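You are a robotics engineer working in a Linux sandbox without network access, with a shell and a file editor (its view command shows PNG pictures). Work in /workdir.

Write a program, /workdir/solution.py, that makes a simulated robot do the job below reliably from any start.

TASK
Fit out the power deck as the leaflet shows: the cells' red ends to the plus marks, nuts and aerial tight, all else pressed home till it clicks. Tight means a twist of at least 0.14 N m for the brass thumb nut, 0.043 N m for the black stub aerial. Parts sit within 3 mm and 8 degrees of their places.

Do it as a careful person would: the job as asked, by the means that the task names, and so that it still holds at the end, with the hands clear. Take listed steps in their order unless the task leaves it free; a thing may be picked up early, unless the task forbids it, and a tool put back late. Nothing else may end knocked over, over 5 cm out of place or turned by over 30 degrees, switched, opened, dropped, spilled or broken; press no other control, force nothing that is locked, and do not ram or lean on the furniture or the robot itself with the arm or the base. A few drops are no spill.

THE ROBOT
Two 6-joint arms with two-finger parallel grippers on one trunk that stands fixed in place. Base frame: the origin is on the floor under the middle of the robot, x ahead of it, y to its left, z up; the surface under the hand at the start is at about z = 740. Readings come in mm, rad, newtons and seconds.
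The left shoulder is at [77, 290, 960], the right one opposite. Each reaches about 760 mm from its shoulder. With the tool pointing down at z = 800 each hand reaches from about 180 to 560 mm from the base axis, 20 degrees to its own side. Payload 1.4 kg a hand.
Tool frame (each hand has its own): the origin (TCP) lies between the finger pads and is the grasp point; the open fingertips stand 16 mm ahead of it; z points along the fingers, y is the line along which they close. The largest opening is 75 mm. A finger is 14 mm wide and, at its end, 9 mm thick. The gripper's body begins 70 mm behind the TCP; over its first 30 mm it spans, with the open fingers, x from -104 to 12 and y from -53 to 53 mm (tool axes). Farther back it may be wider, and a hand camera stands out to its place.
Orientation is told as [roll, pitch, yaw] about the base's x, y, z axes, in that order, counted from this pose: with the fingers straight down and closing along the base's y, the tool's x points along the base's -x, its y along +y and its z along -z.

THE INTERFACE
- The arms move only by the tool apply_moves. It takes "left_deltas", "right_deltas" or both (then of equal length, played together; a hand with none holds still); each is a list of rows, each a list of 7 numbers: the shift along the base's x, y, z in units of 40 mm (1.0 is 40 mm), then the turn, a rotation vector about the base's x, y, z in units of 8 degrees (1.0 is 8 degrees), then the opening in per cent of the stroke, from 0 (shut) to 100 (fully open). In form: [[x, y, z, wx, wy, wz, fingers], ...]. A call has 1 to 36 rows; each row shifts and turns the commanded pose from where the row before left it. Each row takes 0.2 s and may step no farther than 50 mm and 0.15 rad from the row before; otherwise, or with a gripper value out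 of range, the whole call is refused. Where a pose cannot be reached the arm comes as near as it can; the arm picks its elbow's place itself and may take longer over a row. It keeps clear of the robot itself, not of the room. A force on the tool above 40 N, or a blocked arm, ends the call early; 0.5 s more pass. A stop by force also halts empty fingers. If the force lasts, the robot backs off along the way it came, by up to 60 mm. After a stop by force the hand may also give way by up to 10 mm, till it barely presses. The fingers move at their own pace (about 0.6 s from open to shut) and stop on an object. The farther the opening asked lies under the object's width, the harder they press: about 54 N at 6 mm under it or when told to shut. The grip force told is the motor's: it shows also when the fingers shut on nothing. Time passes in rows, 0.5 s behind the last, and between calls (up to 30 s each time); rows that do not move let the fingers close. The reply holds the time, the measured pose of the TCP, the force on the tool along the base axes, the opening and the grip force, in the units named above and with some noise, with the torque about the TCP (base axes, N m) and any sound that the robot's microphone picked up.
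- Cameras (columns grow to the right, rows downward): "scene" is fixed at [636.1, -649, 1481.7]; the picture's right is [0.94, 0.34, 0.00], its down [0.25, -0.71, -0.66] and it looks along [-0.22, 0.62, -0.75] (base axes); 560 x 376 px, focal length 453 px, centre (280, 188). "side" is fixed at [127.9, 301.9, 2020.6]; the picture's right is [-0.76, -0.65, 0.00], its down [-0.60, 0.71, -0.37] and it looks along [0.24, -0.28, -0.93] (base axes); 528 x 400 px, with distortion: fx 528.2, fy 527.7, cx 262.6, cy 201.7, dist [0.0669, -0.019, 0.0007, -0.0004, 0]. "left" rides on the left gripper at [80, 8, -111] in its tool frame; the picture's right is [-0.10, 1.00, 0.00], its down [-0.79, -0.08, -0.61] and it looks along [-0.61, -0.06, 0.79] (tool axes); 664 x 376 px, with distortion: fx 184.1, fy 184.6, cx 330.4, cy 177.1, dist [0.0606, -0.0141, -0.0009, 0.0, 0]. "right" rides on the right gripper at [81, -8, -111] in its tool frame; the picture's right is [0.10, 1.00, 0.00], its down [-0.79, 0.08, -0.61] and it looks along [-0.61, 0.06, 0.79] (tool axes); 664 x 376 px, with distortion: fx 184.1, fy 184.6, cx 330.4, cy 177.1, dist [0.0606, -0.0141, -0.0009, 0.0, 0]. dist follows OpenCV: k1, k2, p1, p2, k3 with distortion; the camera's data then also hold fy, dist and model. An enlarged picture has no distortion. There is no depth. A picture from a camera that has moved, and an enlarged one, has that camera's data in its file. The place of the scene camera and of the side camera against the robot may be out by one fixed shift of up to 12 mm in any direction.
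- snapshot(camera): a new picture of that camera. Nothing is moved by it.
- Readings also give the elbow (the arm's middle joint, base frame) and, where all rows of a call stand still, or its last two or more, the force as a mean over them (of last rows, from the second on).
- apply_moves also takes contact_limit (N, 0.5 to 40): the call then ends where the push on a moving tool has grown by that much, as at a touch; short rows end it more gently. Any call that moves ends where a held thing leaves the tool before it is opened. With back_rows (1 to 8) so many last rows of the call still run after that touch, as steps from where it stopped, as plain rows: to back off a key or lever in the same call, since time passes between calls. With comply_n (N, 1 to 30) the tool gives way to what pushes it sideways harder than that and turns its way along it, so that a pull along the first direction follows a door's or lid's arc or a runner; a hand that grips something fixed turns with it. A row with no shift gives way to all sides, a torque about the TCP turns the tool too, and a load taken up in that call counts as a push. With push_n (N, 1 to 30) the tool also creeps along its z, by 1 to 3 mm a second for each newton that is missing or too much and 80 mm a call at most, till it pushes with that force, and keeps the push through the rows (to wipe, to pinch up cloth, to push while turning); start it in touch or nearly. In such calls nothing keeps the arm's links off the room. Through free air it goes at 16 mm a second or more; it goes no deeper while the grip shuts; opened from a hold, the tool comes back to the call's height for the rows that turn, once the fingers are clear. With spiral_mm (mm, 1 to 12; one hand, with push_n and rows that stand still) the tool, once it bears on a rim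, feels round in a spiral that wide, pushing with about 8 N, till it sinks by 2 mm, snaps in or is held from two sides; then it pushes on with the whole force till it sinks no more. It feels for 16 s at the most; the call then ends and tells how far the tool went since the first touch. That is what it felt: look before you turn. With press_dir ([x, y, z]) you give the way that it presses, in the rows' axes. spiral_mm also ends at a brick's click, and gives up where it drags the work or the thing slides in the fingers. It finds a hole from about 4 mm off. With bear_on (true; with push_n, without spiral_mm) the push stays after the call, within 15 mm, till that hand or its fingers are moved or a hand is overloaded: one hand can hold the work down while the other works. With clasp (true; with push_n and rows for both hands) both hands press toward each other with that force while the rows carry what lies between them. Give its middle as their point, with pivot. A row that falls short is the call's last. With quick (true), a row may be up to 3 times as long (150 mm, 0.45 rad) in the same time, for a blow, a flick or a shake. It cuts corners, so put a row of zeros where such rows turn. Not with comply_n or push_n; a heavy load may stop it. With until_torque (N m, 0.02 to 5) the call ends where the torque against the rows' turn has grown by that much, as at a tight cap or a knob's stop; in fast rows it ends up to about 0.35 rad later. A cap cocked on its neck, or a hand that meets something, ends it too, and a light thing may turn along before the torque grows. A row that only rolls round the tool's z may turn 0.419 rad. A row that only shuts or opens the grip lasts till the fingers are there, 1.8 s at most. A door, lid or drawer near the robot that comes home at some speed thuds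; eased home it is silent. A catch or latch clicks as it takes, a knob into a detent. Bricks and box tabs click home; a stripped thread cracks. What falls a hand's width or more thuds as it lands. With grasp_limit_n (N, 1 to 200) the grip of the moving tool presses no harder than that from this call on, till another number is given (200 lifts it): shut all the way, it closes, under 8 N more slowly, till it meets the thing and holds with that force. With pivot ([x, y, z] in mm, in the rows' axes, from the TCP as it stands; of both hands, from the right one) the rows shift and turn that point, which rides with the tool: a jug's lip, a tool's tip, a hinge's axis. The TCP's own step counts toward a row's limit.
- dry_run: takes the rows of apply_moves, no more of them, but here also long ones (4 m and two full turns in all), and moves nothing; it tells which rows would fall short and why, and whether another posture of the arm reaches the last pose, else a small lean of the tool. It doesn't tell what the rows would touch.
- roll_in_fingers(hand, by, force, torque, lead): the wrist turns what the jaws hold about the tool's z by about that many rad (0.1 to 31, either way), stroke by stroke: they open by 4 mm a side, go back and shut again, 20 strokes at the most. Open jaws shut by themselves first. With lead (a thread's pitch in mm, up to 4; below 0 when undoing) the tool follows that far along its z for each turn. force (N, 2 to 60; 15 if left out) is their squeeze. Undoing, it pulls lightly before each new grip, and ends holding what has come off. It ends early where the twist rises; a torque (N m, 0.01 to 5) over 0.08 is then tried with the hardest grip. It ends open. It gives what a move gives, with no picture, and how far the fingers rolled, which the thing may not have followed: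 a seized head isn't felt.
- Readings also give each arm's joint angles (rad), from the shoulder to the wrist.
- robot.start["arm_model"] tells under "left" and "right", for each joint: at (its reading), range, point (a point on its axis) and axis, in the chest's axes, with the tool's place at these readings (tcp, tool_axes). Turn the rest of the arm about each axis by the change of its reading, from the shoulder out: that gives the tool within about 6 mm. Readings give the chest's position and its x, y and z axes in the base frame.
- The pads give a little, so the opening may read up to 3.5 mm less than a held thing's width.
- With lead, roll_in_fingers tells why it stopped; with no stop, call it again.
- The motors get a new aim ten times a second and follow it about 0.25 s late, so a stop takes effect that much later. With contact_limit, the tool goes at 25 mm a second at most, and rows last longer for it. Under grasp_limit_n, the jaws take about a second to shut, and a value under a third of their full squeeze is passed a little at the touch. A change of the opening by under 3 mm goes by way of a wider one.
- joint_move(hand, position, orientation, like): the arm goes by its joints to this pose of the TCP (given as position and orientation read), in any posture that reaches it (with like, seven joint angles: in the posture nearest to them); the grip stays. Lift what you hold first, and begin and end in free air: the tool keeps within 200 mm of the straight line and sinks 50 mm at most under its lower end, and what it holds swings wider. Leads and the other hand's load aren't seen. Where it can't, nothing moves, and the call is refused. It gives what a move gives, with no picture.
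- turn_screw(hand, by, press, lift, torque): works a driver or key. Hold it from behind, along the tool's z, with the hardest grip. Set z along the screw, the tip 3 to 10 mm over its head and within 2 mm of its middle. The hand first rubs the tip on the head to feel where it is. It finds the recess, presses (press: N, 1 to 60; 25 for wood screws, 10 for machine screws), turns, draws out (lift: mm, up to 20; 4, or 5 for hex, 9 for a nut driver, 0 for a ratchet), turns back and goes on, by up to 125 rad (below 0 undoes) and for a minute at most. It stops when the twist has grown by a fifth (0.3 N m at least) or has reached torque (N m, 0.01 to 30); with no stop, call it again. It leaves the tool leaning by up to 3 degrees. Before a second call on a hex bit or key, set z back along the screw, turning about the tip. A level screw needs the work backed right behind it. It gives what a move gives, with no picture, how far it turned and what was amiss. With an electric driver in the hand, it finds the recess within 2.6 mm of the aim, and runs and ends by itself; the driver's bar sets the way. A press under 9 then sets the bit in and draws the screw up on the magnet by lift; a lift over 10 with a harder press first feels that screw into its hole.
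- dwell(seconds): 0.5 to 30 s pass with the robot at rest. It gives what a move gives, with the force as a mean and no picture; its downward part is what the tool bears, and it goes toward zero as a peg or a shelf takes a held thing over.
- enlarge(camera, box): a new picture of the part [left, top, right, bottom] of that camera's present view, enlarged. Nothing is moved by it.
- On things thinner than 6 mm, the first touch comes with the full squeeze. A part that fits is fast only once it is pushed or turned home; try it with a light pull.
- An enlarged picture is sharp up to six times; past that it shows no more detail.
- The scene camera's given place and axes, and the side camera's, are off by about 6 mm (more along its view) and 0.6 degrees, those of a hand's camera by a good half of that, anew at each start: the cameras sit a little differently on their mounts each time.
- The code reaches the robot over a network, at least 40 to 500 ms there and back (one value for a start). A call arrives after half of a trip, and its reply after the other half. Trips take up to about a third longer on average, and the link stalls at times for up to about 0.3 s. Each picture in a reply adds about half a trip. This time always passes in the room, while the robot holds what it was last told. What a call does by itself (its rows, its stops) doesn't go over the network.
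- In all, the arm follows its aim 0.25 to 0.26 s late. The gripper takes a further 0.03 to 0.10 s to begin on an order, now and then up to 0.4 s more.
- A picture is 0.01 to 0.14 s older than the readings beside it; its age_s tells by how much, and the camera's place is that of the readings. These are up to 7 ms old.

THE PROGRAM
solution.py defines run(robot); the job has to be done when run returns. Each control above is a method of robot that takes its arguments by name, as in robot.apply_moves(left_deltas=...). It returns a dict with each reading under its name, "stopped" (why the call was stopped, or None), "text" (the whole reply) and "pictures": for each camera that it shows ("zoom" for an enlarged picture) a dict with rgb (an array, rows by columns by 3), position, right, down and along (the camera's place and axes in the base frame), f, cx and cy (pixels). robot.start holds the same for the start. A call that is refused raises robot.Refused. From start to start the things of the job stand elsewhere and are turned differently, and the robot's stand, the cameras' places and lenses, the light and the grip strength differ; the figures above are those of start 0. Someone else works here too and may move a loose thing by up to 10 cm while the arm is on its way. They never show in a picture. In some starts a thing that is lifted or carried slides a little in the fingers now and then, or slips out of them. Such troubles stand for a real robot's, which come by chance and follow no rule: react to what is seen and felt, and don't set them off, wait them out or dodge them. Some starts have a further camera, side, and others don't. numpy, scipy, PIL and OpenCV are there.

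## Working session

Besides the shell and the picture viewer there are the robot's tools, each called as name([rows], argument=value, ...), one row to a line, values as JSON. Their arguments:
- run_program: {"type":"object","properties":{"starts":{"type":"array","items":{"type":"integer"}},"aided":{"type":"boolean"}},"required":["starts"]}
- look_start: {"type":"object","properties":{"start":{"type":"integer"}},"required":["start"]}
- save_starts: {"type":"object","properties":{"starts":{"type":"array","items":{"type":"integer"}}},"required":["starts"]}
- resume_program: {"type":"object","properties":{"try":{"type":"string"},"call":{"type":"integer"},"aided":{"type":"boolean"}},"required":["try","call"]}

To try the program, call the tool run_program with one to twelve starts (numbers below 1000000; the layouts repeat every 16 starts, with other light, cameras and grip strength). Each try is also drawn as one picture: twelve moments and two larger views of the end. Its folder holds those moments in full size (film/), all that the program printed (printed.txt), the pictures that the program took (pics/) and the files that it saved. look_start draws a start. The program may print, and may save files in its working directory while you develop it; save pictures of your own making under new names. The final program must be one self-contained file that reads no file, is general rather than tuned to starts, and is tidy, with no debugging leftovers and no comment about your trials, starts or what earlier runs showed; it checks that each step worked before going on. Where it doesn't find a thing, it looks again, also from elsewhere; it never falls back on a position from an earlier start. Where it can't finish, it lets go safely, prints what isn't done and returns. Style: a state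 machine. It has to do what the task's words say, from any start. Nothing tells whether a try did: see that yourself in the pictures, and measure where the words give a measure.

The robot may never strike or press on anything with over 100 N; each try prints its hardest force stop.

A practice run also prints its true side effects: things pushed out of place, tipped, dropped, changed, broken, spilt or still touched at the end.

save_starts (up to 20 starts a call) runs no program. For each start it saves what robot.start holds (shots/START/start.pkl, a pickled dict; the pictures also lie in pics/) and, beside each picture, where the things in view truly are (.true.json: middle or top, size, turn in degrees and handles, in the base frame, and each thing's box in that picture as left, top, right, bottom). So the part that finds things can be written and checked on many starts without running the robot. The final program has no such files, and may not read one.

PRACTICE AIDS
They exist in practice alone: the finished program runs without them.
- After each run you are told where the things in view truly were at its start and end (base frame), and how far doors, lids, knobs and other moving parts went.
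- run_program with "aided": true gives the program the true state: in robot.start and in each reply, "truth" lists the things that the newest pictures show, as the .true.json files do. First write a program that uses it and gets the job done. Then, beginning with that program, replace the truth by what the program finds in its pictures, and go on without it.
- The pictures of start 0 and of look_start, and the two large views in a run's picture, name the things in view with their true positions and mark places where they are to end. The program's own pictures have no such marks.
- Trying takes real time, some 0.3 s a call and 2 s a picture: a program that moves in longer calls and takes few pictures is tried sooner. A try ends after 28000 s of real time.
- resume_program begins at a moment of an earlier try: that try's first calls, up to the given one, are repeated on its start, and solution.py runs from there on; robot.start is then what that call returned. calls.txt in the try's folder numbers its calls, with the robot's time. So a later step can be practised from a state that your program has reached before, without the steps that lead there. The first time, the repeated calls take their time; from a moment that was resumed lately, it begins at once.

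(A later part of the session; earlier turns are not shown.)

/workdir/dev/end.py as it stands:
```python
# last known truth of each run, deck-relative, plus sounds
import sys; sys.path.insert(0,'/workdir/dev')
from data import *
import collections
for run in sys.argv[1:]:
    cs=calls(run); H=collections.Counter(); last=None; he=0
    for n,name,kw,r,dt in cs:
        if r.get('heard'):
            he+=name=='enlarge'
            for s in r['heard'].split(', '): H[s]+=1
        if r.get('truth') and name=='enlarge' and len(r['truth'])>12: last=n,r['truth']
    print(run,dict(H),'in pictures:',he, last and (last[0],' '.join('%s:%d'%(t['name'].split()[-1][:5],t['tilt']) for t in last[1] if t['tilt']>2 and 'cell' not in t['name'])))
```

```bash
cd /workdir && export OPENBLAS_NUM_THREADS=1 && R=$(ls runs | grep ^026) && python3 dev/end.py $R && python3 dev/sum.py $R | cut -c1-420
```

```text
026_start608 {'snap': 13, 'pop': 2} in pictures: 0 None
026_start625 {'snap': 13, 'pop': 2} in pictures: 0 None
026_start642 {'snap': 12, 'pop': 1} in pictures: 0 None
026_start659 {'snap': 12, 'thud': 1, 'pop': 1} in pictures: 0 None
026_start676 {'snap': 14, 'pop': 3} in pictures: 0 None
026_start693 {'snap': 12, 'pop': 1} in pictures: 0 None
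026_start710 {'snap': 13, 'pop': 2} in pictures: 0 None
026_start727 {'snap': 12, 'pop': 1} in pictures: 0 None
026_start744 {'snap': 12, 'pop': 1} in pictures: 0 None
026_start761 {'snap': 13, 'pop': 2} in pictures: 0 None
026_start778 {'snap': 12, 'pop': 1} in pictures: 0 None
026_start796 {'snap': 12, 'pop': 1} in pictures: 0 None
--- 026_start608 o*9 
 67 boar L22(2.7) @ 96:=0.68/-0.3/F o 
 100 nut R38(4.6)> o 
 122 nut R0(0.4) @ 165:=0.54/4.0/F s*9 t*4 216:=0.73/1.1/T o 
 219 nut R0(0.4) @ 251:=0.62/3.8/F s*9 t*3 300:=0.75/0.2/T o 
 304 cell L0(0.1) @ 333:snap 337:=0.73/1.1/T o 
 339 cell L8(0.1) @ 366:snap 370:=0.8/-0.1/T o 
 373 clam R0(0.2) @ 399:snap 401:pop 403:=1.0/0.1/F 411:snap 413:push 416:=0.99/2.2/T o 
 418 char R0(0.5) 442:snap @ 447:=0.75/0.9/T o 
 449 driv R0(0.2) @ 470:snap 475:=0.85/1.1/T o 
 477 driv R0(0.1) 498:snap @ 505:=0.82/0.3/T o 
 507 fuse R30(9.9)> o 
 531 fuse R41(4.0) o 
 535 fuse R41(4.0) 551:P @ 581:snap 585:=0.69/2.4/T 600:push 603:=0.83/-1.5/T o 
 605 fuse R90(7.4)> o 
 609 fuse R90(7.4)> o 
 633 fuse R41(4.0) 648:P @ 678:snap 682:=0.68/1.4/T o 
 684 rela R8(0.3) @ 708:snap 712:=0.96/0.6/T o 
 715 rece L0(5.4)> o 
 737 rece L8(2.4) 758:snap @ 765:=0.75/0.1/T o 
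 768 link R0(0.0) 791:snap @ 799:=0.81/-0.4/T o 
 801 aeri R30(3.6)> o 
 823 aeri R0(0.1) @ 857:=0.75/2.0/F 864:pop s*5 t*2 889:=0.72/3.0/T 897:snap 899:push 902:=0.64/0.9/T
--- 026_start625 o*12 
 74 boar L8(1.1) @ 102:=0.77/-0.0/F o 
 105 nut L0(0.4) @ 148:=0.5/4.0/F s*9 t*14 208:=0.69/0.8/T o 
 211 nut L0(2.7) @ 248:=0.57/3.1/F s*13 t*2 313:=0.74/0.1/T o 
 316 cell R22(1.1) o 
 321 cell R30(3.4) @ 352:snap 356:=0.68/0.1/T o*4 
 364 cell R22(1.4) @ 393:snap 397:=0.72/0.1/T o 
 399 clam R22(1.2) 423:snap @ 429:pop 431:=0.99/0.8/F 437:snap 440:push 443:=1.0/1.3/T o 
 445 char R0(0.5) 465:snap @ 471:=0.98/1.0/T o 
 473 driv R0(0.1) 495:snap @ 502:=0.93/0.8/T o 
 504 driv R8(0.3) @ 537:=0.88/1.9/F 546:snap 547:push 550:=0.91/0.4/T o 
 552 fuse R98(7.3)> o 
 576 fuse L41(3.6) 593:P @ 634:snap 638:=0.75/-0.5/T o 
 640 fuse L41(4.0) 655:P @ 685:snap 689:=0.6/0.9/T o 
 691 rela R0(0.2) @ 715:snap 719:=0.9/-0.2/T o 
 722 rece L0(2.4) 743:snap @ 751:=0.8/0.9/T o 
 754 link R8(1.9) 776:snap @ 781:=0.84/1.0/T o 
 783 aeri R22(3.4)> o 
 805 aeri L0(0.1) @ 846:=0.82/2.2/F 854:pop s*5 t*2 879:=0.75/1.9/T 886:snap 888:push 891:=0.56/1.4/T
--- 026_start642 o*12 
 75 boar L8(1.6) @ 101:=0.73/-0.0/F o 
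 104 nut L0(0.4) @ 146:=0.52/3.9/F s*10 t*2 199:=0.69/-1.3/T o 
 202 nut L0(3.1) @ 240:=0.56/3.7/F s*10 t*3 294:=0.78/0.2/T o 
 297 cell R22(1.1) @ 326:snap 330:=0.66/1.1/T o 
 333 cell L8(0.1) @ 360:snap 364:=0.77/-0.4/T o 
 367 clam R45(7.8)> o 
 385 clam R45(8.3)> o 
 410 clam R15(1.1) 434:snap @ 443:=0.97/1.0/T o 
 445 char R0(3.8)> o 
 465 char R0(0.5) 486:snap @ 491:=0.94/1.0/T o 
 493 driv L0(0.1) 519:snap @ 525:=0.88/1.0/T o 
 527 driv L8(0.6) 548:snap @ 554:=0.85/0.3/T o 
 557 fuse R90(7.5)> o 
 581 fuse L41(3.6) 596:P @ 629:snap 633:=0.87/1.6/T o 
 635 fuse L90(7.4)> o 
 639 fuse L90(7.4)> o 
 663 fuse L41(4.0) 679:P @ 712:snap 716:=0.76/0.1/T o 
 718 rela R0(0.2) @ 744:snap 748:=1.0/-1.1/T o 
 751 rece L0(1.7) 772:snap @ 777:=0.81/0.8/T o 
 780 link R0(0.0) 800:snap @ 806:=0.69/0.5/T o 
 808 aeri R22(3.5)> o 
 830 aeri L0(0.1) 879:pop @ 888:=0.77/1.3/F s*5 t*2 920:=0.7/1.3/T 927:snap 929:push 932:=0.57/1.0/T
--- 026_start659 o*8 
 67 boar L8(0.7) @ 93:=0.64/0.1/F o 
 96 nut R30(4.4)> o 
 118 nut R0(0.4) @ 154:=0.61/3.7/F s*9 t*5 205:=0.74/0.6/T o 
 208 nut R0(0.4) o 
 214 nut L0(0.4) @ 255:=0.71/4.6/F s*6 t*28 s t*28 s t*3 364:=0.58/-0.3/T o 
 367 cell L0(0.1) @ 399:snap 403:=0.87/0.7/T o 
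 405 cell L0(1.0) @ 431:snap 435:=0.8/0.8/T o 
 438 clam R15(2.1) @ 462:snap 469:=0.95/0.9/T o 
 471 char R0(0.5) 491:snap @ 497:=0.86/0.8/T o 
 499 driv R0(0.1) 519:snap @ 525:=0.86/0.9/T o 
 527 driv R0(0.3) 547:snap @ 553:=0.95/1.0/T o 
 555 fuse R49(4.1) 571:P @ 602:snap 606:=0.65/-1.2/T o 
 608 fuse R90(7.4)> o 
 631 fuse R41(4.0) 645:LEFT T:art slipped o o*6 
 658 fuse R90(10.9)> o 
 662 fuse R90(10.9)> o 
 685 fuse L41(4.0) 700:P @ 733:snap 737:=0.73/1.2/T o 
 739 rela L0(0.3) @ 764:snap 768:=0.93/-0.4/T o 
 770 rece L0(5.1)> T:art slipped o 781:LEFT o*2 
 785 rece L15(2.1) 803:snap @ 809:=0.65/0.6/T o 
 811 link R0(0.0) 833:snap @ 838:=0.72/0.6/T o 
 840 aeri R30(3.6)> o 
 861 aeri R0(0.1) @ 894:pop 898:=0.82/0.9/F s*5 t*11 939:=0.73/1.7/T 945:snap 946:push 949:=0.53/0.4/T
--- 026_start676 o*9 
 64 boar L0(0.5) @ 91:=0.65/-0.1/F o 
 94 nut L0(0.4) @ 130:=0.7/5.0/F s*9 t*5 182:=0.63/0.0/T o 
 185 nut L0(2.4) @ 226:=0.66/3.9/F s*10 t*5 282:=0.81/0.8/T o 
 286 cell L15(3.2)> o 
 308 cell L0(0.1) @ 342:snap 346:=0.87/0.6/T o 
 348 cell L8(2.3) 
 350 cell L49(4.2)> o 
 355 cell L49(4.2)> o 
 377 cell L8(0.1) @ 405:snap 409:=0.7/0.3/T o 
 412 clam R0(0.0) @ 442:snap 443:pop 446:=1.0/0.6/F 451:snap 452:pop 453:snap 455:push 458:=1.0/2.3/T o 
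 460 char R0(0.5) 478:snap @ 483:=0.83/0.7/T o 
 485 driv R0(0.3) o 
 490 driv R0(0.2) 510:snap @ 516:=0.87/0.4/T o*3 
 522 driv R0(0.1) @ 545:snap 550:=0.85/0.7/T o 
 552 fuse R56(7.6) 567:P @ 597:snap 601:=0.68/2.4/T 614:push 617:=0.71/-2.4/T o 
 619 fuse R90(7.4)> o 
 623 fuse R90(7.4)> o 
 647 fuse L41(4.0) 663:P @ 694:snap 698:=0.66/-1.4/T o 
 701 rela R0(0.2) @ 725:snap 729:=0.97/-0.6/T o 
 732 rece L0(9.4) @*8 854:r0> o 
 865 rece L0(10.8) @*8 985:r0> o 
 996 rece L0(12.8) @*4 1052:snap 1056:=0.8/0.8/T 1068:push 1071:=0.62/0.4/T o 
 1075 link R0(0.0) 1096:snap @ 1102:=0.74/0.2/T o 
 1104 aeri R22(3.4)> o 
 1127 aeri R0(0.1) @ 1165:=0.72/2.7/F 1174:pop s*5 t*2 1199:=0.76/2.2/T 1205:snap 1206:push 1209:=0.59/0.5/T
--- 026_start693 o*7 
 61 boar L22(2.7) @ 86:=0.72/0.3/F o 
 89 nut L0(0.4) @ 127:=0.42/4.0/F s*9 170:LEFT s t*4 182:=0.66/-0.4/T o 
 185 nut L45(4.8)> o 
 208 nut R0(0.4) @ 246:=0.63/3.5/F s*11 t*5 305:=0.76/0.6/T o 
 308 cell L0(0.1) @ 339:snap 343:=0.81/-1.4/T o 
 346 cell R22(1.4) @ 375:snap 379:=0.64/0.0/T o 
 381 clam R22(2.6) @ 411:snap 415:=0.88/2.1/T 430:push 433:=0.83/0.3/T o 
 435 char L8(1.2) 461:snap @ 467:=0.89/0.6/T o 
 470 driv R22(1.7) 496:snap @ 504:=0.87/0.4/T o 
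 506 driv R8(0.3) @ 547:=0.87/1.8/F 554:snap 557:push 560:=0.87/0.3/T o 
 563 fuse L90(7.1)> o 
 585 fuse L41(3.6) 601:P @ 632:snap 636:=0.72/0.2/T o 
 639 fuse R90(7.4)> o 
 643 fuse R90(7.4)> o 
 668 fuse R41(4.0) 683:P @ 716:snap 720:=0.77/0.2/T o 
 722 rela L0(0.2) @ 755:snap 759:=0.94/-1.0/T 773:push 776:=0.94/1.0/T o 
 778 rece L0(1.9) 798:snap @ 806:=0.78/0.5/T o 
 809 link R52(4.0)> o 
 813 link R52(4.0)> o 
 837 link R0(0.0) 860:snap @ 868:=0.77/0.7/T o 
 870 aeri R0(0.2) 896:pop @ 903:=0.78/1.5/F s*7 t*3 944:=0.82/4.4/T 950:snap 952:push 955:=0.56/0.6/T
--- 026_start710 o*9 
 62 boar L22(2.3) @ 89:=0.6/1.4/F o 
 92 nut R0(0.4) @ 132:=0.57/4.6/F s*9 t*7 185:=0.64/0.3/T o 
 189 nut R0(0.8) @ 248:=0.64/3.7/F s*9 t*2 297:=0.89/1.3/T o 
 300 cell L0(0.1) @ 332:snap 336:=0.71/-0.1/T o 
 338 cell L0(1.3) @ 372:snap 376:=0.65/0.4/T o 
 379 clam R0(0.0) @ 410:snap 414:=1.0/1.5/T o 
 416 char R0(0.5) 436:snap @ 442:=0.89/0.6/T o 
 444 driv R0(0.1) o 
 448 driv R8(0.5) 
 450 driv R0(0.1) 470:snap @ 476:=0.9/1.4/T o 
 478 driv R8(0.8) 501:snap @ 506:=0.88/0.3/T o 
 508 fuse R98(7.6)> 519:pop o 
 531 fuse R41(4.0) 548:P 576:snap @ 581:=0.83/0.1/T 597:push 600:=0.47/-0.6/F 606:snap 608:push 611:=0.69/0.2/T o 
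 614 fuse R112(8.6)> o 
 640 fuse R41(4.1) 657:P @ 688:snap 692:=0.78/-0.1/T o 
 694 rela R8(1.4) @ 720:snap 724:=0.95/2.5/T 734:push 737:=0.97/1.5/T o 
 740 rece L0(5.0)> o 
 762 rece R8(2.0) 788:snap @ 793:=0.91/-0.3/T o 
 795 link R0(0.0) 816:snap @ 822:=0.7/0.5/T o 
 824 aeri R0(0.1) 864:pop @ 871:=0.78/2.2/F s*5 t*5 906:=0.77/2.9/T 912:snap 913:push 916:=0.66/0.5/T
--- 026_start727 o*7 
 61 boar L0(0.5) @ 95:=0.64/0.1/F o 
 98 nut R0(0.4) @ 143:=0.64/3.9/F s*9 t*5 195:=0.74/-0.3/T o 
 199 nut L30(4.4)> o 
 203 nut L45(7.2)> o 
 218 nut L45(19.4)> o 
 240 nut L15(5.1)> o 
 244 nut L0(0.8) 
 246 nut L8(5.0)> o 
 269 nut L0(0.4) @ 313:=0.75/4.7/F s*9 t*4 365:=0.66/-0.6/T o 
 368 cell L8(0.2) @ 395:snap 399:=0.85/-0.6/T o 
 401 cell L0(3.1)> o 
 423 cell L0(0.1) @ 452:snap 456:=0.77/0.3/T o 
 459 clam R22(2.0) @ 489:snap 495:=0.97/1.0/T o 
 498 char L30(5.2)> o 
 518 char L8(0.9) 536:snap @ 542:=0.88/0.6/T o 
 544 driv L0(0.3) @ 578:=0.76/2.0/F 586:snap 589:push 592:=0.84/1.0/T o 
 594 driv L0(0.1) 613:snap @ 619:=0.87/0.4/T o 
 622 fuse R15(13.8)> o 
 639 fuse R60(11.3) 655:P @ 687:snap 691:=0.73/1.5/T o 
 693 fuse R90(7.4)> o 
 697 fuse R90(7.4)> o 
 720 fuse L41(4.1) 735:P @ 769:snap 773:=0.69/0.2/T o 
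 776 rela R30(2.4) @ 807:snap 811:=0.88/1.1/T o 
 814 rece L0(2.1) 837:snap @ 846:=0.8/0.4/T o 
 848 link R0(0.0) 868:snap @ 874:=0.72/0.3/T o 
 876 aeri R0(0.1) 921:pop @ 928:=0.83/0.6/F s*5 t*4 962:=0.81/2.1/T 969:snap 970:push 973:=0.64/0.5/T
--- 026_start744 o*7 
 59 boar L0(0.5) @ 84:=0.69/-0.2/F o 
 87 nut L0(0.4) @ 126:=0.59/4.4/F s*10 t*4 180:=0.72/0.2/T o 
 183 nut L0(2.6) @ 220:=0.63/3.9/F s*10 t*3 275:=0.82/0.9/T o 
 278 cell L8(1.6) @ 312:snap 316:=0.92/0.2/T o 
 318 cell R22(1.6) @ 356:snap 360:=0.65/-0.1/T o 
 362 clam R22(1.4) 387:snap @ 392:=0.97/0.4/T o 
 395 char L22(2.0) 419:snap @ 424:=0.93/0.8/T o 
 427 driv R8(0.3) @ 460:=0.9/1.9/F 468:snap 470:push 473:=0.9/0.6/T o 
 475 driv R8(0.4) 495:snap @ 501:=0.89/0.5/T o 
 503 fuse L90(6.9)> o 
 526 fuse L41(3.6) 540:P @ 574:snap 578:=0.74/1.3/T o 
 580 fuse R56(6.9) 598:P 617:P @ 646:snap 650:=0.81/0.7/T o 
 652 rela R0(0.2) @ 684:snap 688:=0.98/-0.9/T o 
 691 rece L45(8.6)> T:art slipped o o*2 
 714 rece L0(1.8) 735:snap @ 743:=0.8/0.4/T o 
 746 link R0(0.0) 766:snap @ 772:=0.74/0.7/T o 
 774 aeri R0(0.1) 819:pop @ 825:=0.78/1.5/F s*5 t*3 858:=0.76/1.9/T 865:snap 866:push 869:=0.59/1.2/T
--- 026_start761 o*8 
 63 boar L30(3.4) @ 93:=0.68/0.2/F o 
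 97 nut R0(0.4) @ 134:=0.52/4.6/F s*9 t*4 184:=0.71/0.7/T o 
 187 nut R0(0.4) @ 230:=0.65/4.1/F s*9 t*3 281:=0.76/0.6/T o 
 284 cell R22(1.1) @ 315:snap 319:=0.63/0.4/T o 
 321 cell R22(1.4) o 
 325 cell R22(1.8) @ 353:snap 357:=0.68/0.1/T o 
 359 clam R0(6.2) @ 388:snap 390:pop 392:=0.96/2.1/F 399:snap 401:push 404:=0.92/2.2/T o 
 406 char R30(4.7)> o 
 428 char R0(0.5) 453:snap @ 458:=0.9/0.9/T o 
 460 driv R0(0.1) 480:snap @ 485:=0.87/1.9/T 499:push 502:=0.85/0.8/T o 
 504 driv R0(0.1) 530:snap @ 536:=0.86/0.6/T o 
 539 fuse L90(7.2)> o 
 563 fuse R41(3.8) 579:P 611:snap @ 616:=0.78/0.4/T o 
 618 fuse R41(4.0) 633:P @ 664:snap 668:=0.78/1.3/T o 
 670 rela R0(0.2) @ 700:=0.68/-3.8/F o*5 
 710 rela R0(7.9) o 
 723 rela R30(19.9)> o*3 
 731 rela R0(8.3) 
 733 rela R0(1.7) o*22 
 783 rela R180(17.9)> o 
 787 rela R0(12.7) o 
 801 rela L90(16.1)> 
 805 rela L98(14.4)> o 
 826 rela R41(6.6)> o 
 851 rela L30(1.7) @ 878:snap 882:=0.82/0.1/T o 
 884 rece L22(2.8) 906:snap @ 912:=0.72/0.4/T o 
 915 link R0(0.0) 936:snap @ 943:=0.71/0.8/T o 
 945 aeri R0(0.1) @ 976:pop 980:=0.79/3.1/F s*5 t*2 1014:=0.8/3.1/T 1023:snap 1023:push 1026:=0.53/1.0/T
--- 026_start778 o*12 
 77 boar L22(2.5) @ 103:=0.69/0.5/F o 
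 106 nut R15(4.0)> o 
 129 nut R0(0.4) @ 163:=0.7/4.5/F s*9 t*8 217:=0.8/0.4/T o 
 221 nut L8(3.9)> o 
 243 nut L0(0.4) @ 277:=0.7/4.7/F s*9 t*5 330:=0.63/0.2/T o 
 333 cell L0(0.1) @ 366:snap 370:=0.81/1.5/T o 
 373 cell R22(1.4) @ 400:snap 404:=0.62/-0.4/T o 
 406 clam R8(3.3) o 
 410 clam R0(0.7) o 
 414 clam R0(2.0) @ 447:snap 451:=1.0/0.8/T o 
 453 char R0(0.5) 473:snap @ 479:=0.87/0.9/T o 
 481 driv R0(0.1) 503:snap @ 508:=0.9/1.0/T o 
 510 driv R0(0.1) 530:snap @ 536:=0.9/0.4/T o 
 538 fuse R56(6.2) 555:P @ 589:snap 593:=0.67/0.9/T o 
 595 fuse R90(7.4)> o 
 617 fuse R41(4.0) 633:P @ 663:snap 667:=0.76/-0.0/T o 
 669 rela R0(0.2) @ 694:snap 698:=0.91/-0.5/T o 
 700 rece L0(2.9) 721:snap @ 727:=0.8/0.7/T o 
 730 link R22(1.4) @ 766:snap @ 771:=0.66/0.0/T 784:push 787:=0.75/0.0/T o 
 789 aeri R0(0.1) @ 828:pop 832:=0.78/2.9/F s*5 t*2 864:=0.81/3.9/T 870:snap 872:push 875:=0.6/0.7/T
--- 026_start796 o*14 
 73 boar L0(0.5) @ 101:=0.59/0.0/F o 
 104 nut L0(0.4) @ 139:=0.76/4.3/F s*10 t*2 191:=0.56/0.7/T o 
 194 nut L0(0.4) @ 231:=0.69/4.4/F s*9 t*7 284:=0.59/-0.3/T o 
 287 cell L41(4.0)> o 
 291 cell L41(4.0)> o 
 312 cell L0(0.1) @ 336:snap 340:=0.74/0.5/T o 
 342 cell L8(0.1) @ 370:snap 374:=0.69/0.3/T o 
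 376 clam L0(0.0) @ 413:snap @ 418:=0.99/0.5/T 427:push 430:=0.98/1.8/T o 
 432 char L8(1.5) 461:snap @ 467:=0.84/1.0/T o 
 469 driv L0(0.1) o 
 473 driv L98(4.5)> o 
 477 driv L8(0.7) 498:snap @ 504:=0.89/0.3/T o 
 506 driv L0(0.1) o 
 510 driv L0(0.1) 531:snap @ 536:=0.83/0.3/T o 
 538 fuse L90(7.0)> o 
 562 fuse L41(3.6) 579:P @ 610:snap 614:=0.68/0.7/T o 
 616 fuse L15(8.9)> o 
 643 fuse L41(4.0) 657:P @ 683:snap 687:=0.75/-0.0/T o 
 689 rela L30(2.8) @ 713:snap 717:=0.92/0.5/T o 
 719 rece L8(1.9) 738:snap @ 743:=0.62/0.9/T o 
 745 link L22(1.9) 772:snap @ 777:=0.59/0.7/T o 
 779 aeri L0(0.1) @ 816:pop 820:=0.77/2.1/F s*5 t*2 853:=0.69/0.8/T 860:snap 860:push 863:=0.49/-0.1/T 870:push 873:=0.54/-0.2/T
```

View /workdir/runs/026_start727/film.png

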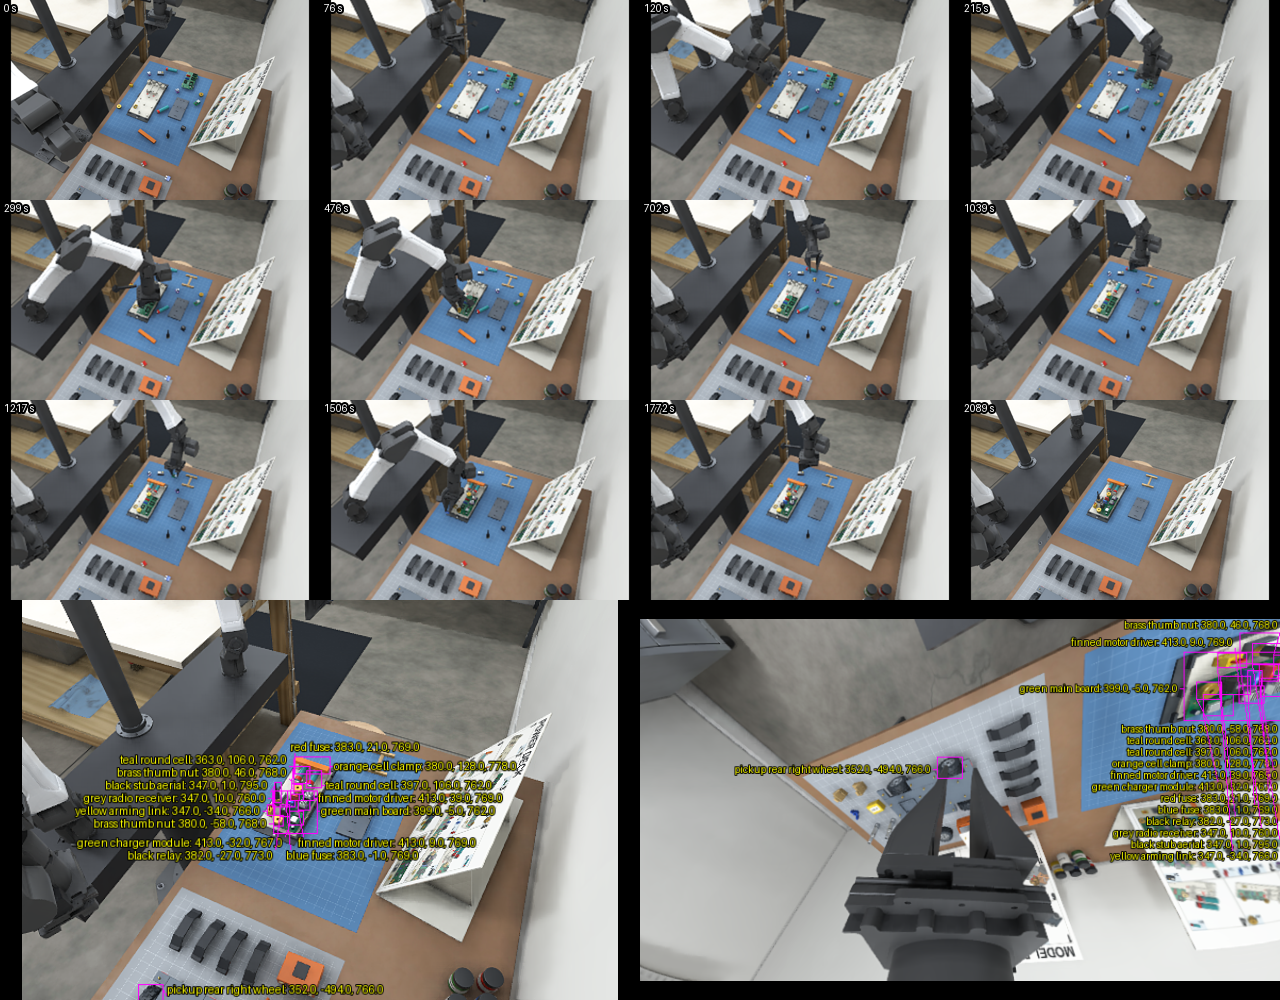

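View /workdir/pics/leaflet.png

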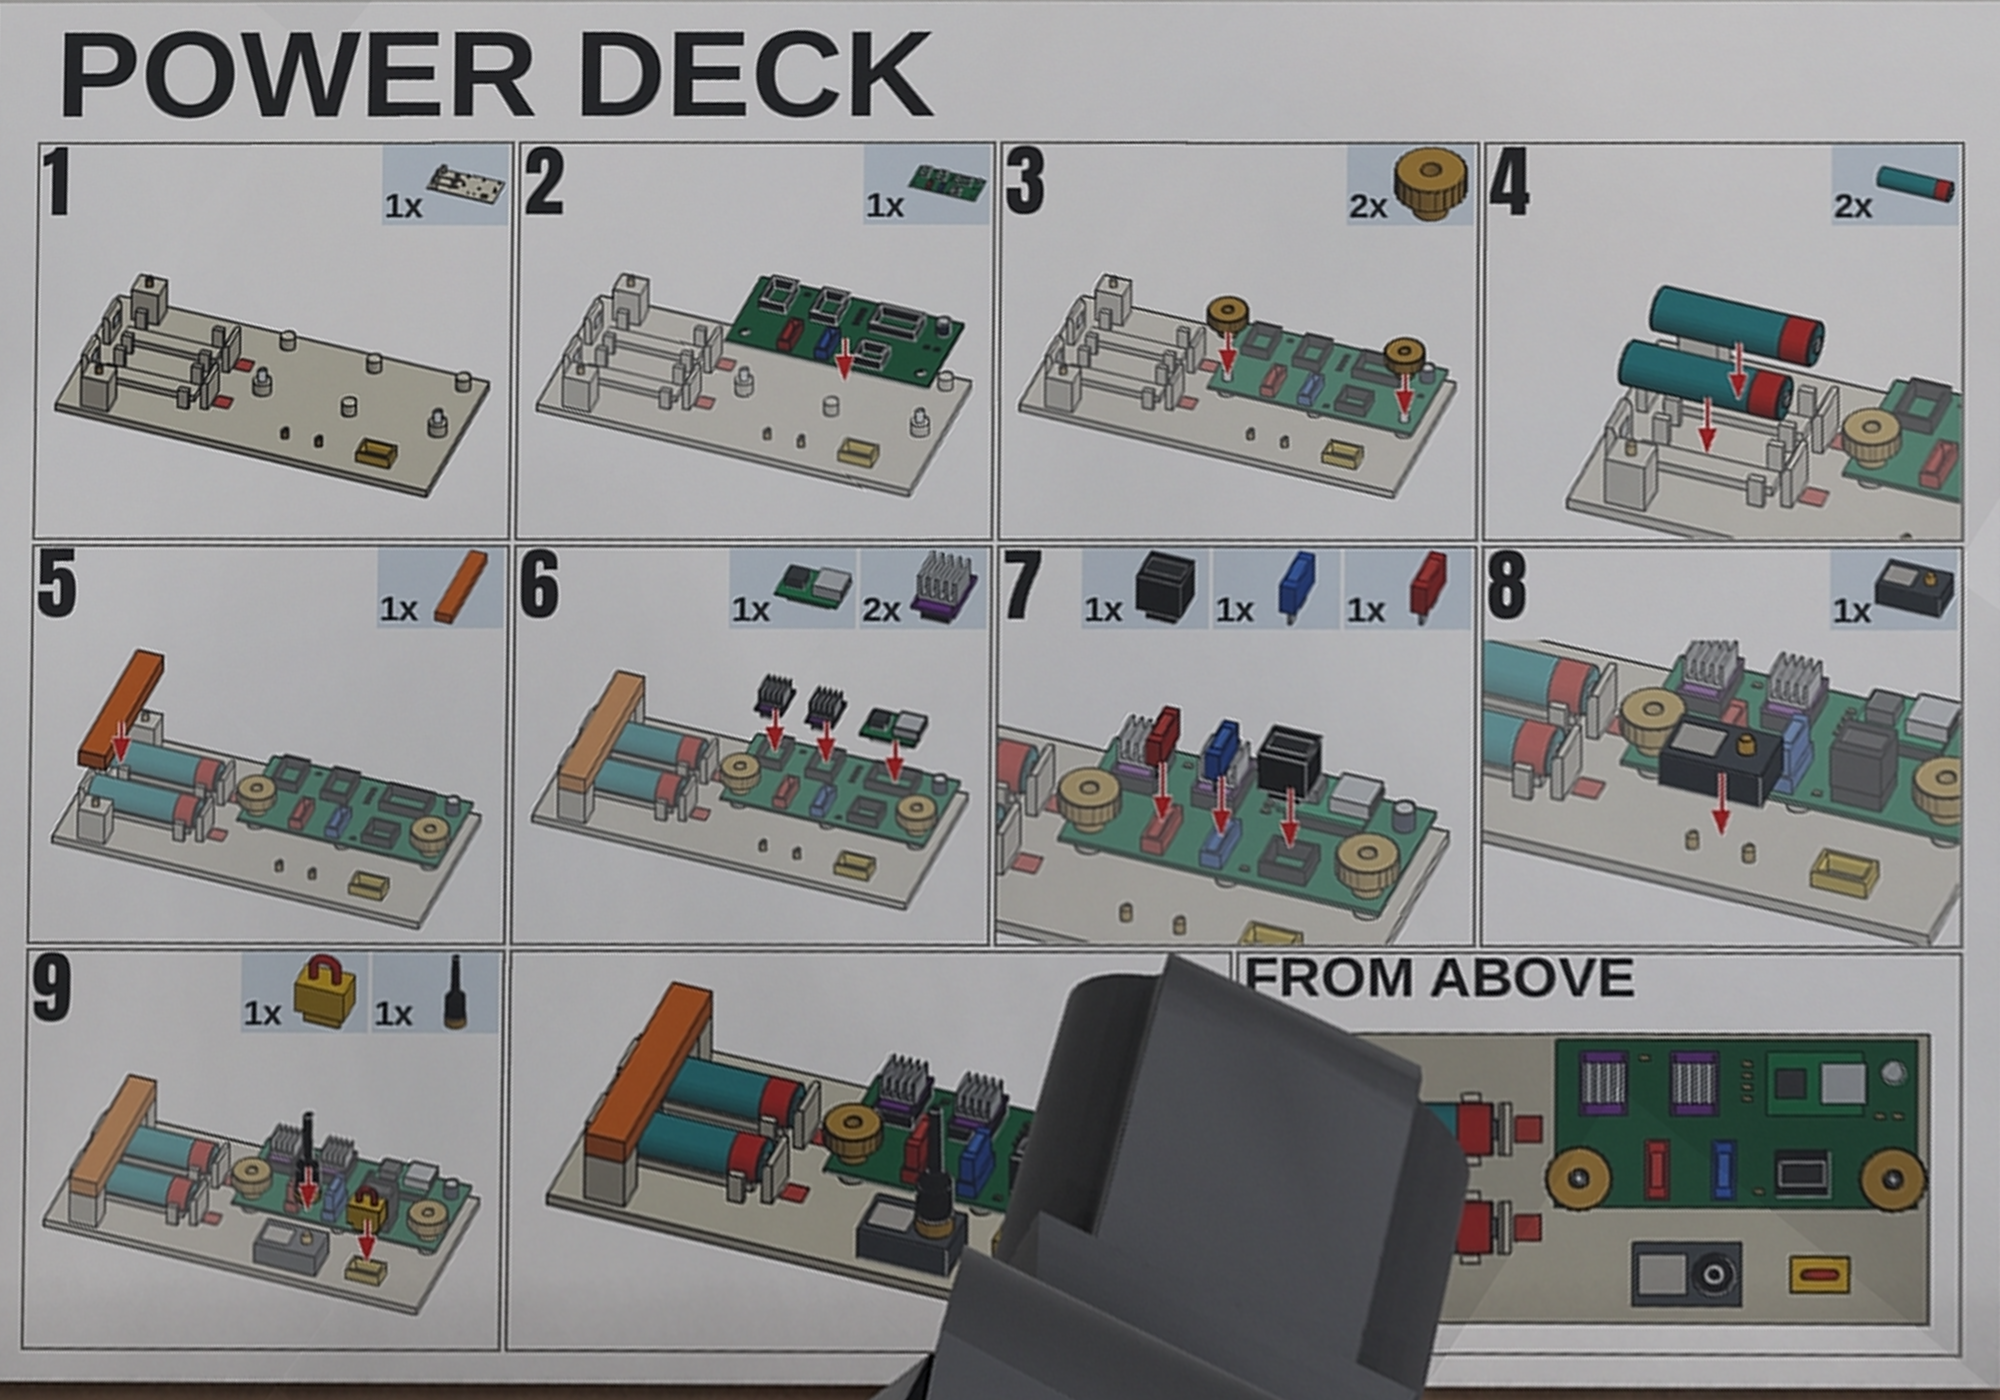

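```bash
cd /workdir; cat dev/show.sh; dev/show.sh 026_start676 729 800 'route' | cut -c1-220
```

```text
#!/bin/bash
# show.sh run from to [grep -v pattern]
awk -v a=$2 -v b=$3 '$1>=a && $1<=b' /workdir/runs/$1/dbg.txt | grep -v "route.*\[0\]" | grep -Ev "${4:-zzzz}" | sed -E 's/ +/ /g; s/stopped in row ([0-9]+) \((left|right) hand\): the force on the tool changed.*/STOP \1/' | cut -c1-${W:-200}
729 sight right score 0.76 904 [-0.76 0.03 0.06] [ 0.22 -0.07 -0.02]
729 result relay 0.97 [-0.15 0.72 -0.64] [-0.56 -0.94 -1.26] True
729 == choose t 1491.8 cpu 437
732 sight left score 0.94 985 [0.2 1.21 0.82] [ 0.03 0.07 -0.06]
732 observe left [-103.68 89.65 0.81] [('receiver', 0.84), ('receiver', 0.35)]
732 plan receiver left tilt 0.0 cost 9.37 seat [ 30. -33. 0.] width 21.8 [-0. -2.2 25.71] 0.3 rank None up [-0. 0. 1.] 
734 sight left score 0.63 330 [1.41 0.09 0.12] [ 0.05 0.13 -0.09]
734 close 0.89 0.93 [-0.19 0.04 0.33 0.59 1.3 -0.03] lowest 0.16
734 rivals [(0.89, 0.93, 158), (0.24, 0.47, 21), (0.44, 0.71, 90), (0.18, 0.47, 19), (0.65, 0.8, 92), (0.64, 0.79, 87), (0.44, 0.7, 89)]
740 pick miss [-1.24 -0.2 0.05] touch False False gap 21.7 [-1.55 0.37 0.22]
744 sight left score 0.86 678 [0.6 0.07 0.07] [ 0.07 -0.04 -0.04]
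744 held 0.28 0.5 [-0.69 0.89 0.39 0.79 -0. -2.79] 21.7 False
744 held 0.25 0.47 [-0.14 1.16 -1.37 0.64 -1.33 -2.92] 21.7 False
744 align [-0.59 -0.05 9.68 -0.06 0.01 0.29] [0. 0.]
748 sight left score 0.87 616 [ 0.67 0.37 -0.21] [ 0.09 -0.05 0.03]
748 held 0.3 0.53 [-0.51 0.91 0.2 0.76 -0.01 -2.74] 21.7 False
748 held 0.26 0.48 [-0.32 0.64 -0.92 1.15 -0.83 -0.16] 21.7 False
748 align [-1.04 0.7 -1.8 0.13 0.14 0.03] [0. 0.]
752 sight left score 0.85 629 [ 0.28 -0.05 -0.18] [-0.02 -0.05 -0.1 ]
752 held 0.3 0.52 [-0.48 0.9 0.17 0.8 -0. -2.82] 21.7 False
752 held 0.28 0.52 [-0.48 1. -0.39 0.7 -0.93 -2.78] 21.7 False
752 align [ 0.28 -0.26 -0.46 -0.01 0.06 0.02] [0. 0.]
757 push 31.96 [-1. 0.9 8. ] [ 0.22 0.05 -5.2 ] 21.7
758 push 31.98 [ 0.3 -0.4 11.1] [-0.13 -0.05 -6.9 ] 21.7
758 at [-0.87 1.05 6.04] [0.08 0.32 0.04] F [ 0.3 -0.4 11.1] lag [-0.13 -0.05 -6.9 ]
759 sight left score 0.86 656 [ 0.46 -0.13 0.13] [ 0.2 -0.06 -0.05]
759 held 0.3 0.53 [-0.65 0.88 0.22 0.71 -0. -2.79] 21.7 False
759 held 0.28 0.51 [ 0.82 0.69 -2.68 0.85 -0.51 -0.57] 21.7 False
759 gauge [-1.01 0.87 6.34] 5.7 [ 0.3 -0.4 11.1]
761 pull 0.11 [ 0. -1.3 -0.9] [0.3 0.67 2.07] 0
764 sight left score 0.82 634 [ 0.19 0.55 -0.19] [-0. -0.07 0. ]
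764 held 0.32 0.56 [-0.65 0.89 0.5 0.71 -0. -2.78] 21.7 True
764 held 0.3 0.6 [-6.32 0.4 -8.5 -0.42 50.82 -0.51] 21.7 True
764 align [ 0.33 0.78 -0.82 0.12 -0.21 0.03] [-0.25 -0.25]
768 push 32.03 [ 0.3 -2.7 8.9] [-0.57 -1.17 -2.82] 21.6
768 at [-1.19 -0.48 5.45] [ 0.22 0.21 -0.01] F [ 0.3 -2.7 8.9] lag [-0.57 -1.17 -2.82]
769 sight left score 0.84 644 [-0.14 0.07 0.08] [ 0.16 -0.11 0.01]
769 held 0.32 0.54 [-0.5 0.88 0.03 0.77 -0. -2.6 ] 21.6 True
769 held 0.28 0.5 [ 5.54 1.14 -9.06 0.14 2.31 -2.42] 21.6 True
771 pull -0.25 [-0.6 2.6 -0.1] [-0.81 -0.24 2.81] 0
774 sight left score 0.87 636 [-0.37 0.63 0.32] [-0.07 -0.07 -0. ]
774 held 0.31 0.55 [-0.55 0.9 0.25 0.91 -0. -2.73] 21.6 True
774 held 0.23 0.47 [-0.43 0.69 -1.88 0.85 -2.74 -0.13] 21.6 True
774 align [ 1.3 0.4 0.27 -0.11 -0.59 -0.04] [ 0. -0.5]
778 sight left score 0.87 639 [0. 0.61 0.42] [-0.06 -0.04 0.01]
778 held 0.32 0.56 [-0.36 0.81 0.05 0.69 -0.01 -2.99] 21.6 True
778 held 0.25 0.48 [ 0.16 0.61 -2.72 0.68 -2.66 -0.32] 21.6 True
778 align [ 1.26 0.39 0.14 -0.03 -0.54 -0.03] [ 0. -0.5]
782 sight left score 0.86 639 [-0.18 0.48 0.28] [-0.05 -0.02 -0.02]
782 held 0.35 0.57 [-0.44 0.74 0.24 0.67 -0. -2.79] 21.6 True
782 held 0.26 0.49 [ 0.58 0.68 -3.54 0.58 -2.71 -0.32] 21.6 True
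782 align [ 0.89 0.4 -0.09 0.01 -0.52 0.04] [ 0. -0.5]
786 push 32.22 [ 1. -2.5 8.4] [-0.66 -1. -4.15] 21.6
786 at [-0.59 -0.15 5.64] [0.48 0.18 0.04] F [ 1. -2.5 8.4] lag [-0.66 -1. -4.15]
787 sight left score 0.84 661 [-0.31 -0.15 0. ] [ 0.12 -0.07 0.03]
787 held 0.33 0.54 [-0.35 0.7 -0.1 0.97 -0. -3.02] 21.6 True
787 held 0.32 0.54 [ 0.07 0.53 -1.49 1.14 -1.01 -0.32] 21.6 True
789 pull 0.14 [ 1. 0.7 -0.7] [-1.8 -0.33 2.11] 0
793 sight left score 0.84 632 [-0.35 0.37 0.37] [-0.03 -0.03 0.04]
793 held 0.26 0.5 [-0.7 0.56 0.65 0.79 -0. -2.32] 21.6 True
793 held 0.25 0.49 [ 0.17 0.52 -1.82 0.83 -1.4 -0.08] 21.6 True
793 align [ 1.11 0.97 -0.56 0.35 -0.61 -0.07] [ 0. -1.25]
797 sight left score 0.86 605 [ 0.25 0.16 -0.29] [-0.07 -0.02 -0.06]
797 held 0.36 0.58 [-0.41 0.73 0.27 0.92 -0.01 -2.96] 21.6 True
797 held 0.26 0.47 [ 0.2 0.58 -2.73 0.7 -2.56 -0.26] 21.6 True
797 align [-1.21 0.34 -0.71 0.19 -0.16 0.04] [ 0. -1.25]
800 sight left score 0.86 641 [ 0.36 -0.4 0.06] [-0.06 -0.04 -0.03]
800 held 0.33 0.56 [-0.33 0.71 0.04 1.09 -0.01 -3.07] 21.6 True
800 held 0.27 0.5 [ 1.51 0.54 -3.27 0.92 0.19 -0.39] 21.6 True
800 align [-0.18 -0.9 0.54 -0.01 -0.23 -0.01] [ 0. -1.25]
```

```bash
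cd /workdir && dev/show.sh 026_start761 668 852 'route|sight' | cut -c1-240; cat dev/sheet.py
```

```text
668 result red fuse 0.78 [0.41 0.1 1.31] [0.38 0.06 0.42] True
668 == choose t 1463.5 cpu 346
670 observe right [81.47 88.17 3.17] [('relay', 0.94), ('aerial', 0.9)]
670 plan relay right tilt 0.0 cost 0.2 seat [ 22. -17. 1.7] width 15.8 [-0. 0. 31.5] 0.3 rank None up [-0. -0. 1.] 
672 close 0.88 0.92 [ 0.12 -0.44 0.37 -0.44 -0.95 -0.29] lowest 0.33
678 pick miss [-0.53 -0.31 0.8 ] touch False False gap 14.7 [-0.07 -0.01 0.62]
681 held 0.44 0.6 [ 6.1 -1.3 4.12 0.96 0. -0.83] 14.7 False
681 replan tilt 0.96 cost -3.0 [ 22. -17. 1.7] False
683 held 0.46 0.68 [ 4.6 0.1 3.37 -0.37 -0. -0.05] 14.7 False
683 held 0.44 0.76 [ 7.63 -0.18 10.73 -0.11 -10.12 -0.16] 14.7 False
683 align [-0.27 -1.07 8.23 -0.21 -0.31 -0.12] [0. 0.]
686 held 0.46 0.65 [ 5.59 -0.16 2.77 -0.37 0. -0.39] 14.7 False
686 held 0.47 0.68 [ 0.6 0.67 4.84 -0.18 -8.63 0.7 ] 14.7 False
686 align [-0.43 -0.45 -0.44 -0.25 -0.19 -0.08] [0. 0.]
690 at [-0.04 0.65 2.89] [ 0.24 -0.25 -0.04] F [1.3 0.6 6.2] lag [-1.09 -0.01 -1.07]
692 push 47.64 [-0.1 1.5 9.7] [-0.45 0.81 -2.98] 14.7
693 push 47.31 [-1.1 0.2 11.4] [-0.31 0.9 -4.59] 14.7
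694 push 47.18 [-1.2 1.3 13.1] [-0.44 1.3 -6.4 ] 14.7
695 push 47.35 [-0.8 1. 18.1] [-0.44 1.23 -8.03] 14.7
696 push 47.93 [-1.5 1.8 24.5] [ 0.01 1.57 -9.74] 14.7
696 pressed False 3.52 [-1.5 1.8 24.5]
700 result relay 0.68 [ 0.47 -0.09 -3.78] [ 4.99 -0.57 -0.14] False
702 observe right [65. 0. -9.] [('relay', 0.55), ('relay', 0.53), ('relay', 0.49)]
704 observe right [-29.04 -18.72 13.28] []
706 observe right [ 40. -10. -9.] [('relay', 0.54), ('relay', 0.31)]
708 observe right [79.92 10.76 12.62] [('aerial', 0.91), ('relay', 0.6), ('relay', 0.57), ('relay', 0.45)]
708 == choose t 1548.8 cpu 385
710 observe right [74.55 8.45 13.1 ] [('aerial', 0.9), ('relay', 0.78), ('relay', 0.46), ('relay', 0.31)]
710 plan relay right tilt 0.0 cost 7.94 seat [ 22. -17. 1.7] width 17.8 [ 0. 0. 34.] -1.5 rank None up [0. 0. 1.] 
712 close 0.62 0.8 [-2.98 -5.33 0.21 1.15 0.65 -0.79] lowest 8.25
712 rivals [(0.62, 0.8, 36), (0.57, 0.73, 36), (0.13, 0.77, 22)]
719 pick miss [-1.28 -1.11 -0.76] touch False True gap 14.7 [ 0.24 -0.37 2.39]
721 == choose t 1587.5 cpu 400
723 observe right [81.23 1.98 11.47] []
723 plan relay right tilt 30.0 cost 19.92 seat None width 20.25 [-6.8 -0. 1.23] -1.5 rank 1 up [-0. 0. -1.] rough
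725 close 0.17 0.52 [ 1.76 3.37 -1.43 0.31 -1.08 -1.87] lowest 13.55
725 rivals [(0.17, 0.52, 20), (0.15, 0.5, 16), (0.2, 0.63, 16)]
725 == choose t 1611.6 cpu 420
727 observe right [-29.34 -18.71 20.02] [('receiver', 0.83), ('relay', 0.43)]
729 observe right [69.51 9.57 11.12] [('aerial', 0.9), ('relay', 0.74), ('relay', 0.36), ('relay', 0.35)]
729 == choose t 1631.4 cpu 430
731 observe right [76.25 4.94 11.22] [('aerial', 0.91), ('relay', 0.44), ('relay', 0.43)]
731 plan relay right tilt 0.0 cost 8.33 seat [ 22. -17. 1.7] width 17.8 [-0. -0. 34.] -1.5 rank None up [0. 0. 1.] 
733 close 0.66 0.76 [-4.41 7.53 4.14 -2.01 -0.17 2.57] lowest 12.12
733 rivals [(0.66, 0.76, 43), (0.89, 0.92, 73), (0.08, 0.56, 19)]
733 plan relay right tilt 0.0 cost 1.69 seat [ 22. -17. 1.7] width 15.8 [-0. 0. 31.5] 0.3 rank None up [0. 0. 1.] 
735 close 0.14013247 0.79 [ 0.22 -2.37 0.96 -2.92 0. 3.34] lowest 14.55
735 rivals [(0.14, 0.79, 48), (0.13, 0.76, 44)]
735 == choose t 1662.7 cpu 454
737 observe right [70.05 1.7 16.96] []
739 observe right [-29.69 14.49 17.39] [('relay', 0.36)]
741 observe right [77.7 10.37 12.28] [('aerial', 0.91)]
743 observe right [ 45. -10. -9.] [('relay', 0.44)]
745 observe right [74.72 14.82 12.09] [('aerial', 0.9), ('relay', 0.4), ('relay', 0.36)]
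747 observe right [ 45. -10. -9.] [('relay', 0.34)]
749 observe right [ 170. -125. -9.] [('arming link', 0.88)]
751 observe right [335. 45. -9.] []
753 observe right [-130. 225. -9.] [('receiver', 0.85)]
755 observe right [190. 270. -9.] []
757 observe right [ 335. -140. -9.] [('arming link', 0.89), ('relay', 0.33)]
759 observe right [-110. 0. -9.] []
761 observe right [-110. 0. -9.] []
763 observe right [340. 220. -9.] [('aerial', 0.88)]
766 observe left [-120. -170. -9.] []
768 observe left [-355. 55. -9.] [('receiver', 0.93)]
771 observe right [ 20. 310. -9.] []
774 observe left [-360. -100. -9.] []
776 observe left [-340. 255. -9.] []
778 observe left [-290. -175. -9.] []
781 observe right [450. 0. -9.] [('relay', 0.38), ('relay', 0.31), ('relay', 0.3)]
781 == choose t 1816.7 cpu 533
783 observe right [76.91 5.44 11.43] [('relay', 0.49), ('relay', 0.49)]
783 plan relay right tilt 180.0 cost 17.91 seat None width 17.8 [ 0. -0. 2.] 0.3 rank 1 up [-0. -0. -1.] 
785 close 0.2 0.63 [ 3.93 5.92 -3.14 0.4 0.23 4.21] lowest 15.38
785 rivals [(0.2, 0.63, 43), (0.15, 0.5, 22)]
785 == choose t 1851.2 cpu 548
787 observe right [76.52 16.7 11.25] []
787 plan relay right tilt 0.0 cost 12.73 seat [ 22. -17. 1.7] width 17.8 [-0. -0. 34.] -6 rank None up [-0. 0. 1.] 
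789 close 0.62 0.73 [-13.59 5.82 4.11 -2.72 -1.62 27.4 ] lowest 11.89
789 rivals [(0.62, 0.73, 42), (0.65, 0.75, 35)]
797 pick miss [ 0.62 7.39 -0.24] touch False False gap 24.5 [-3.65 1.24 2.03]
799 == choose t 1892.1 cpu 563
801 observe right [69.87 2.81 15.34] [('relay', 0.81)]
801 plan relay left tilt 90.0 cost 16.14 seat None width 17.8 [17.5 -0. 14.5] 0.3 rank 1 up [-0. 1. 0.] 
805 close 0.43 0.57 [-0.18 -3.14 -0.31 -2.24 -3.51 -3.58] lowest 6.77
805 rivals [(0.43, 0.57, 31), (0.4, 0.56, 26), (0.65, 0.75, 49), (0.34, 0.51, 19), (0.58, 0.7, 42)]
805 plan relay left tilt 97.5 cost 14.4 seat None width 17.8 [-14.36 -0. 10.91] 0.3 rank 1 up [-0.08 0.99 0.14] 
807 close 0.6 0.77 [-1.32 2.11 1.17 5.09 -0.42 -3.84] lowest 12.3
807 rivals [(0.6, 0.77, 52), (0.36, 0.58, 28), (0.68, 0.82, 57), (0.19, 0.96, 28)]
815 pick miss [ 0.56 0.2 -0.42] touch False False gap 16.5 [-1.14 2.14 0.66]
818 held 0.39 0.54 [ 1.56 -0.09 0.12 0.35 0. -0.33] 16.4 False
818 held 0.68 0.78 [ 3.75 0.05 9.76 0.38 39.91 -0.03] 16.4 False
821 down 1.54
824 == choose t 1974.0 cpu 595
826 observe left [-189.38 -0.49 0.49] [('relay', 0.89), ('receiver', 0.88)]
826 plan relay right tilt 41.25 cost 6.57 seat None width 17.8 [-10.55 -0. 28.03] 0.3 rank 0 up [0. 1. 0.] 
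829 close 0.99 0.99 [ 1.75 -0.55 1.08 -0.57 -0.4 -0.86] lowest 1.3
839 pick miss [3.37 0.45 2.94] touch True True gap 16.8 [-0.4 -0.09 0.38]
842 held 1.0 1.0 [ 1.42 0.03 -1.41 0. 1.03 -0.01] 16.4 False
846 down 0.36
849 == choose t 2027.2 cpu 607
851 observe right [-173.11 56.73 3.99] [('relay', 0.86), ('receiver', 0.82)]
851 plan relay left tilt 30.0 cost 1.66 seat [ 22. -17. 1.7] width 15.8 [11. 0. 29.36] 0.3 rank None up [-0. 0. 1.] 
import sys
sys.path.insert(0,'/workdir/dev')
from data import *
run,cols,cw,ch,sc=sys.argv[1],int(sys.argv[2]),int(sys.argv[3]),int(sys.argv[4]),float(sys.argv[5])
P=pictures(run); ns=[]
for a in sys.argv[6:]:
    if '-' in a: x,y=a.split('-'); ns+=[n for n in range(int(x),int(y)+1) if n in P]
    else: ns.append(int(a))
ims=[]
for n in ns:
    im=rgb(P[n]); y,x=max(0,(im.shape[0]-ch)//2),max(0,(im.shape[1]-cw)//2); ims.append(im[y:y+ch,x:x+cw])
sheet(ims,cols,labels=ns,scale=sc)
```

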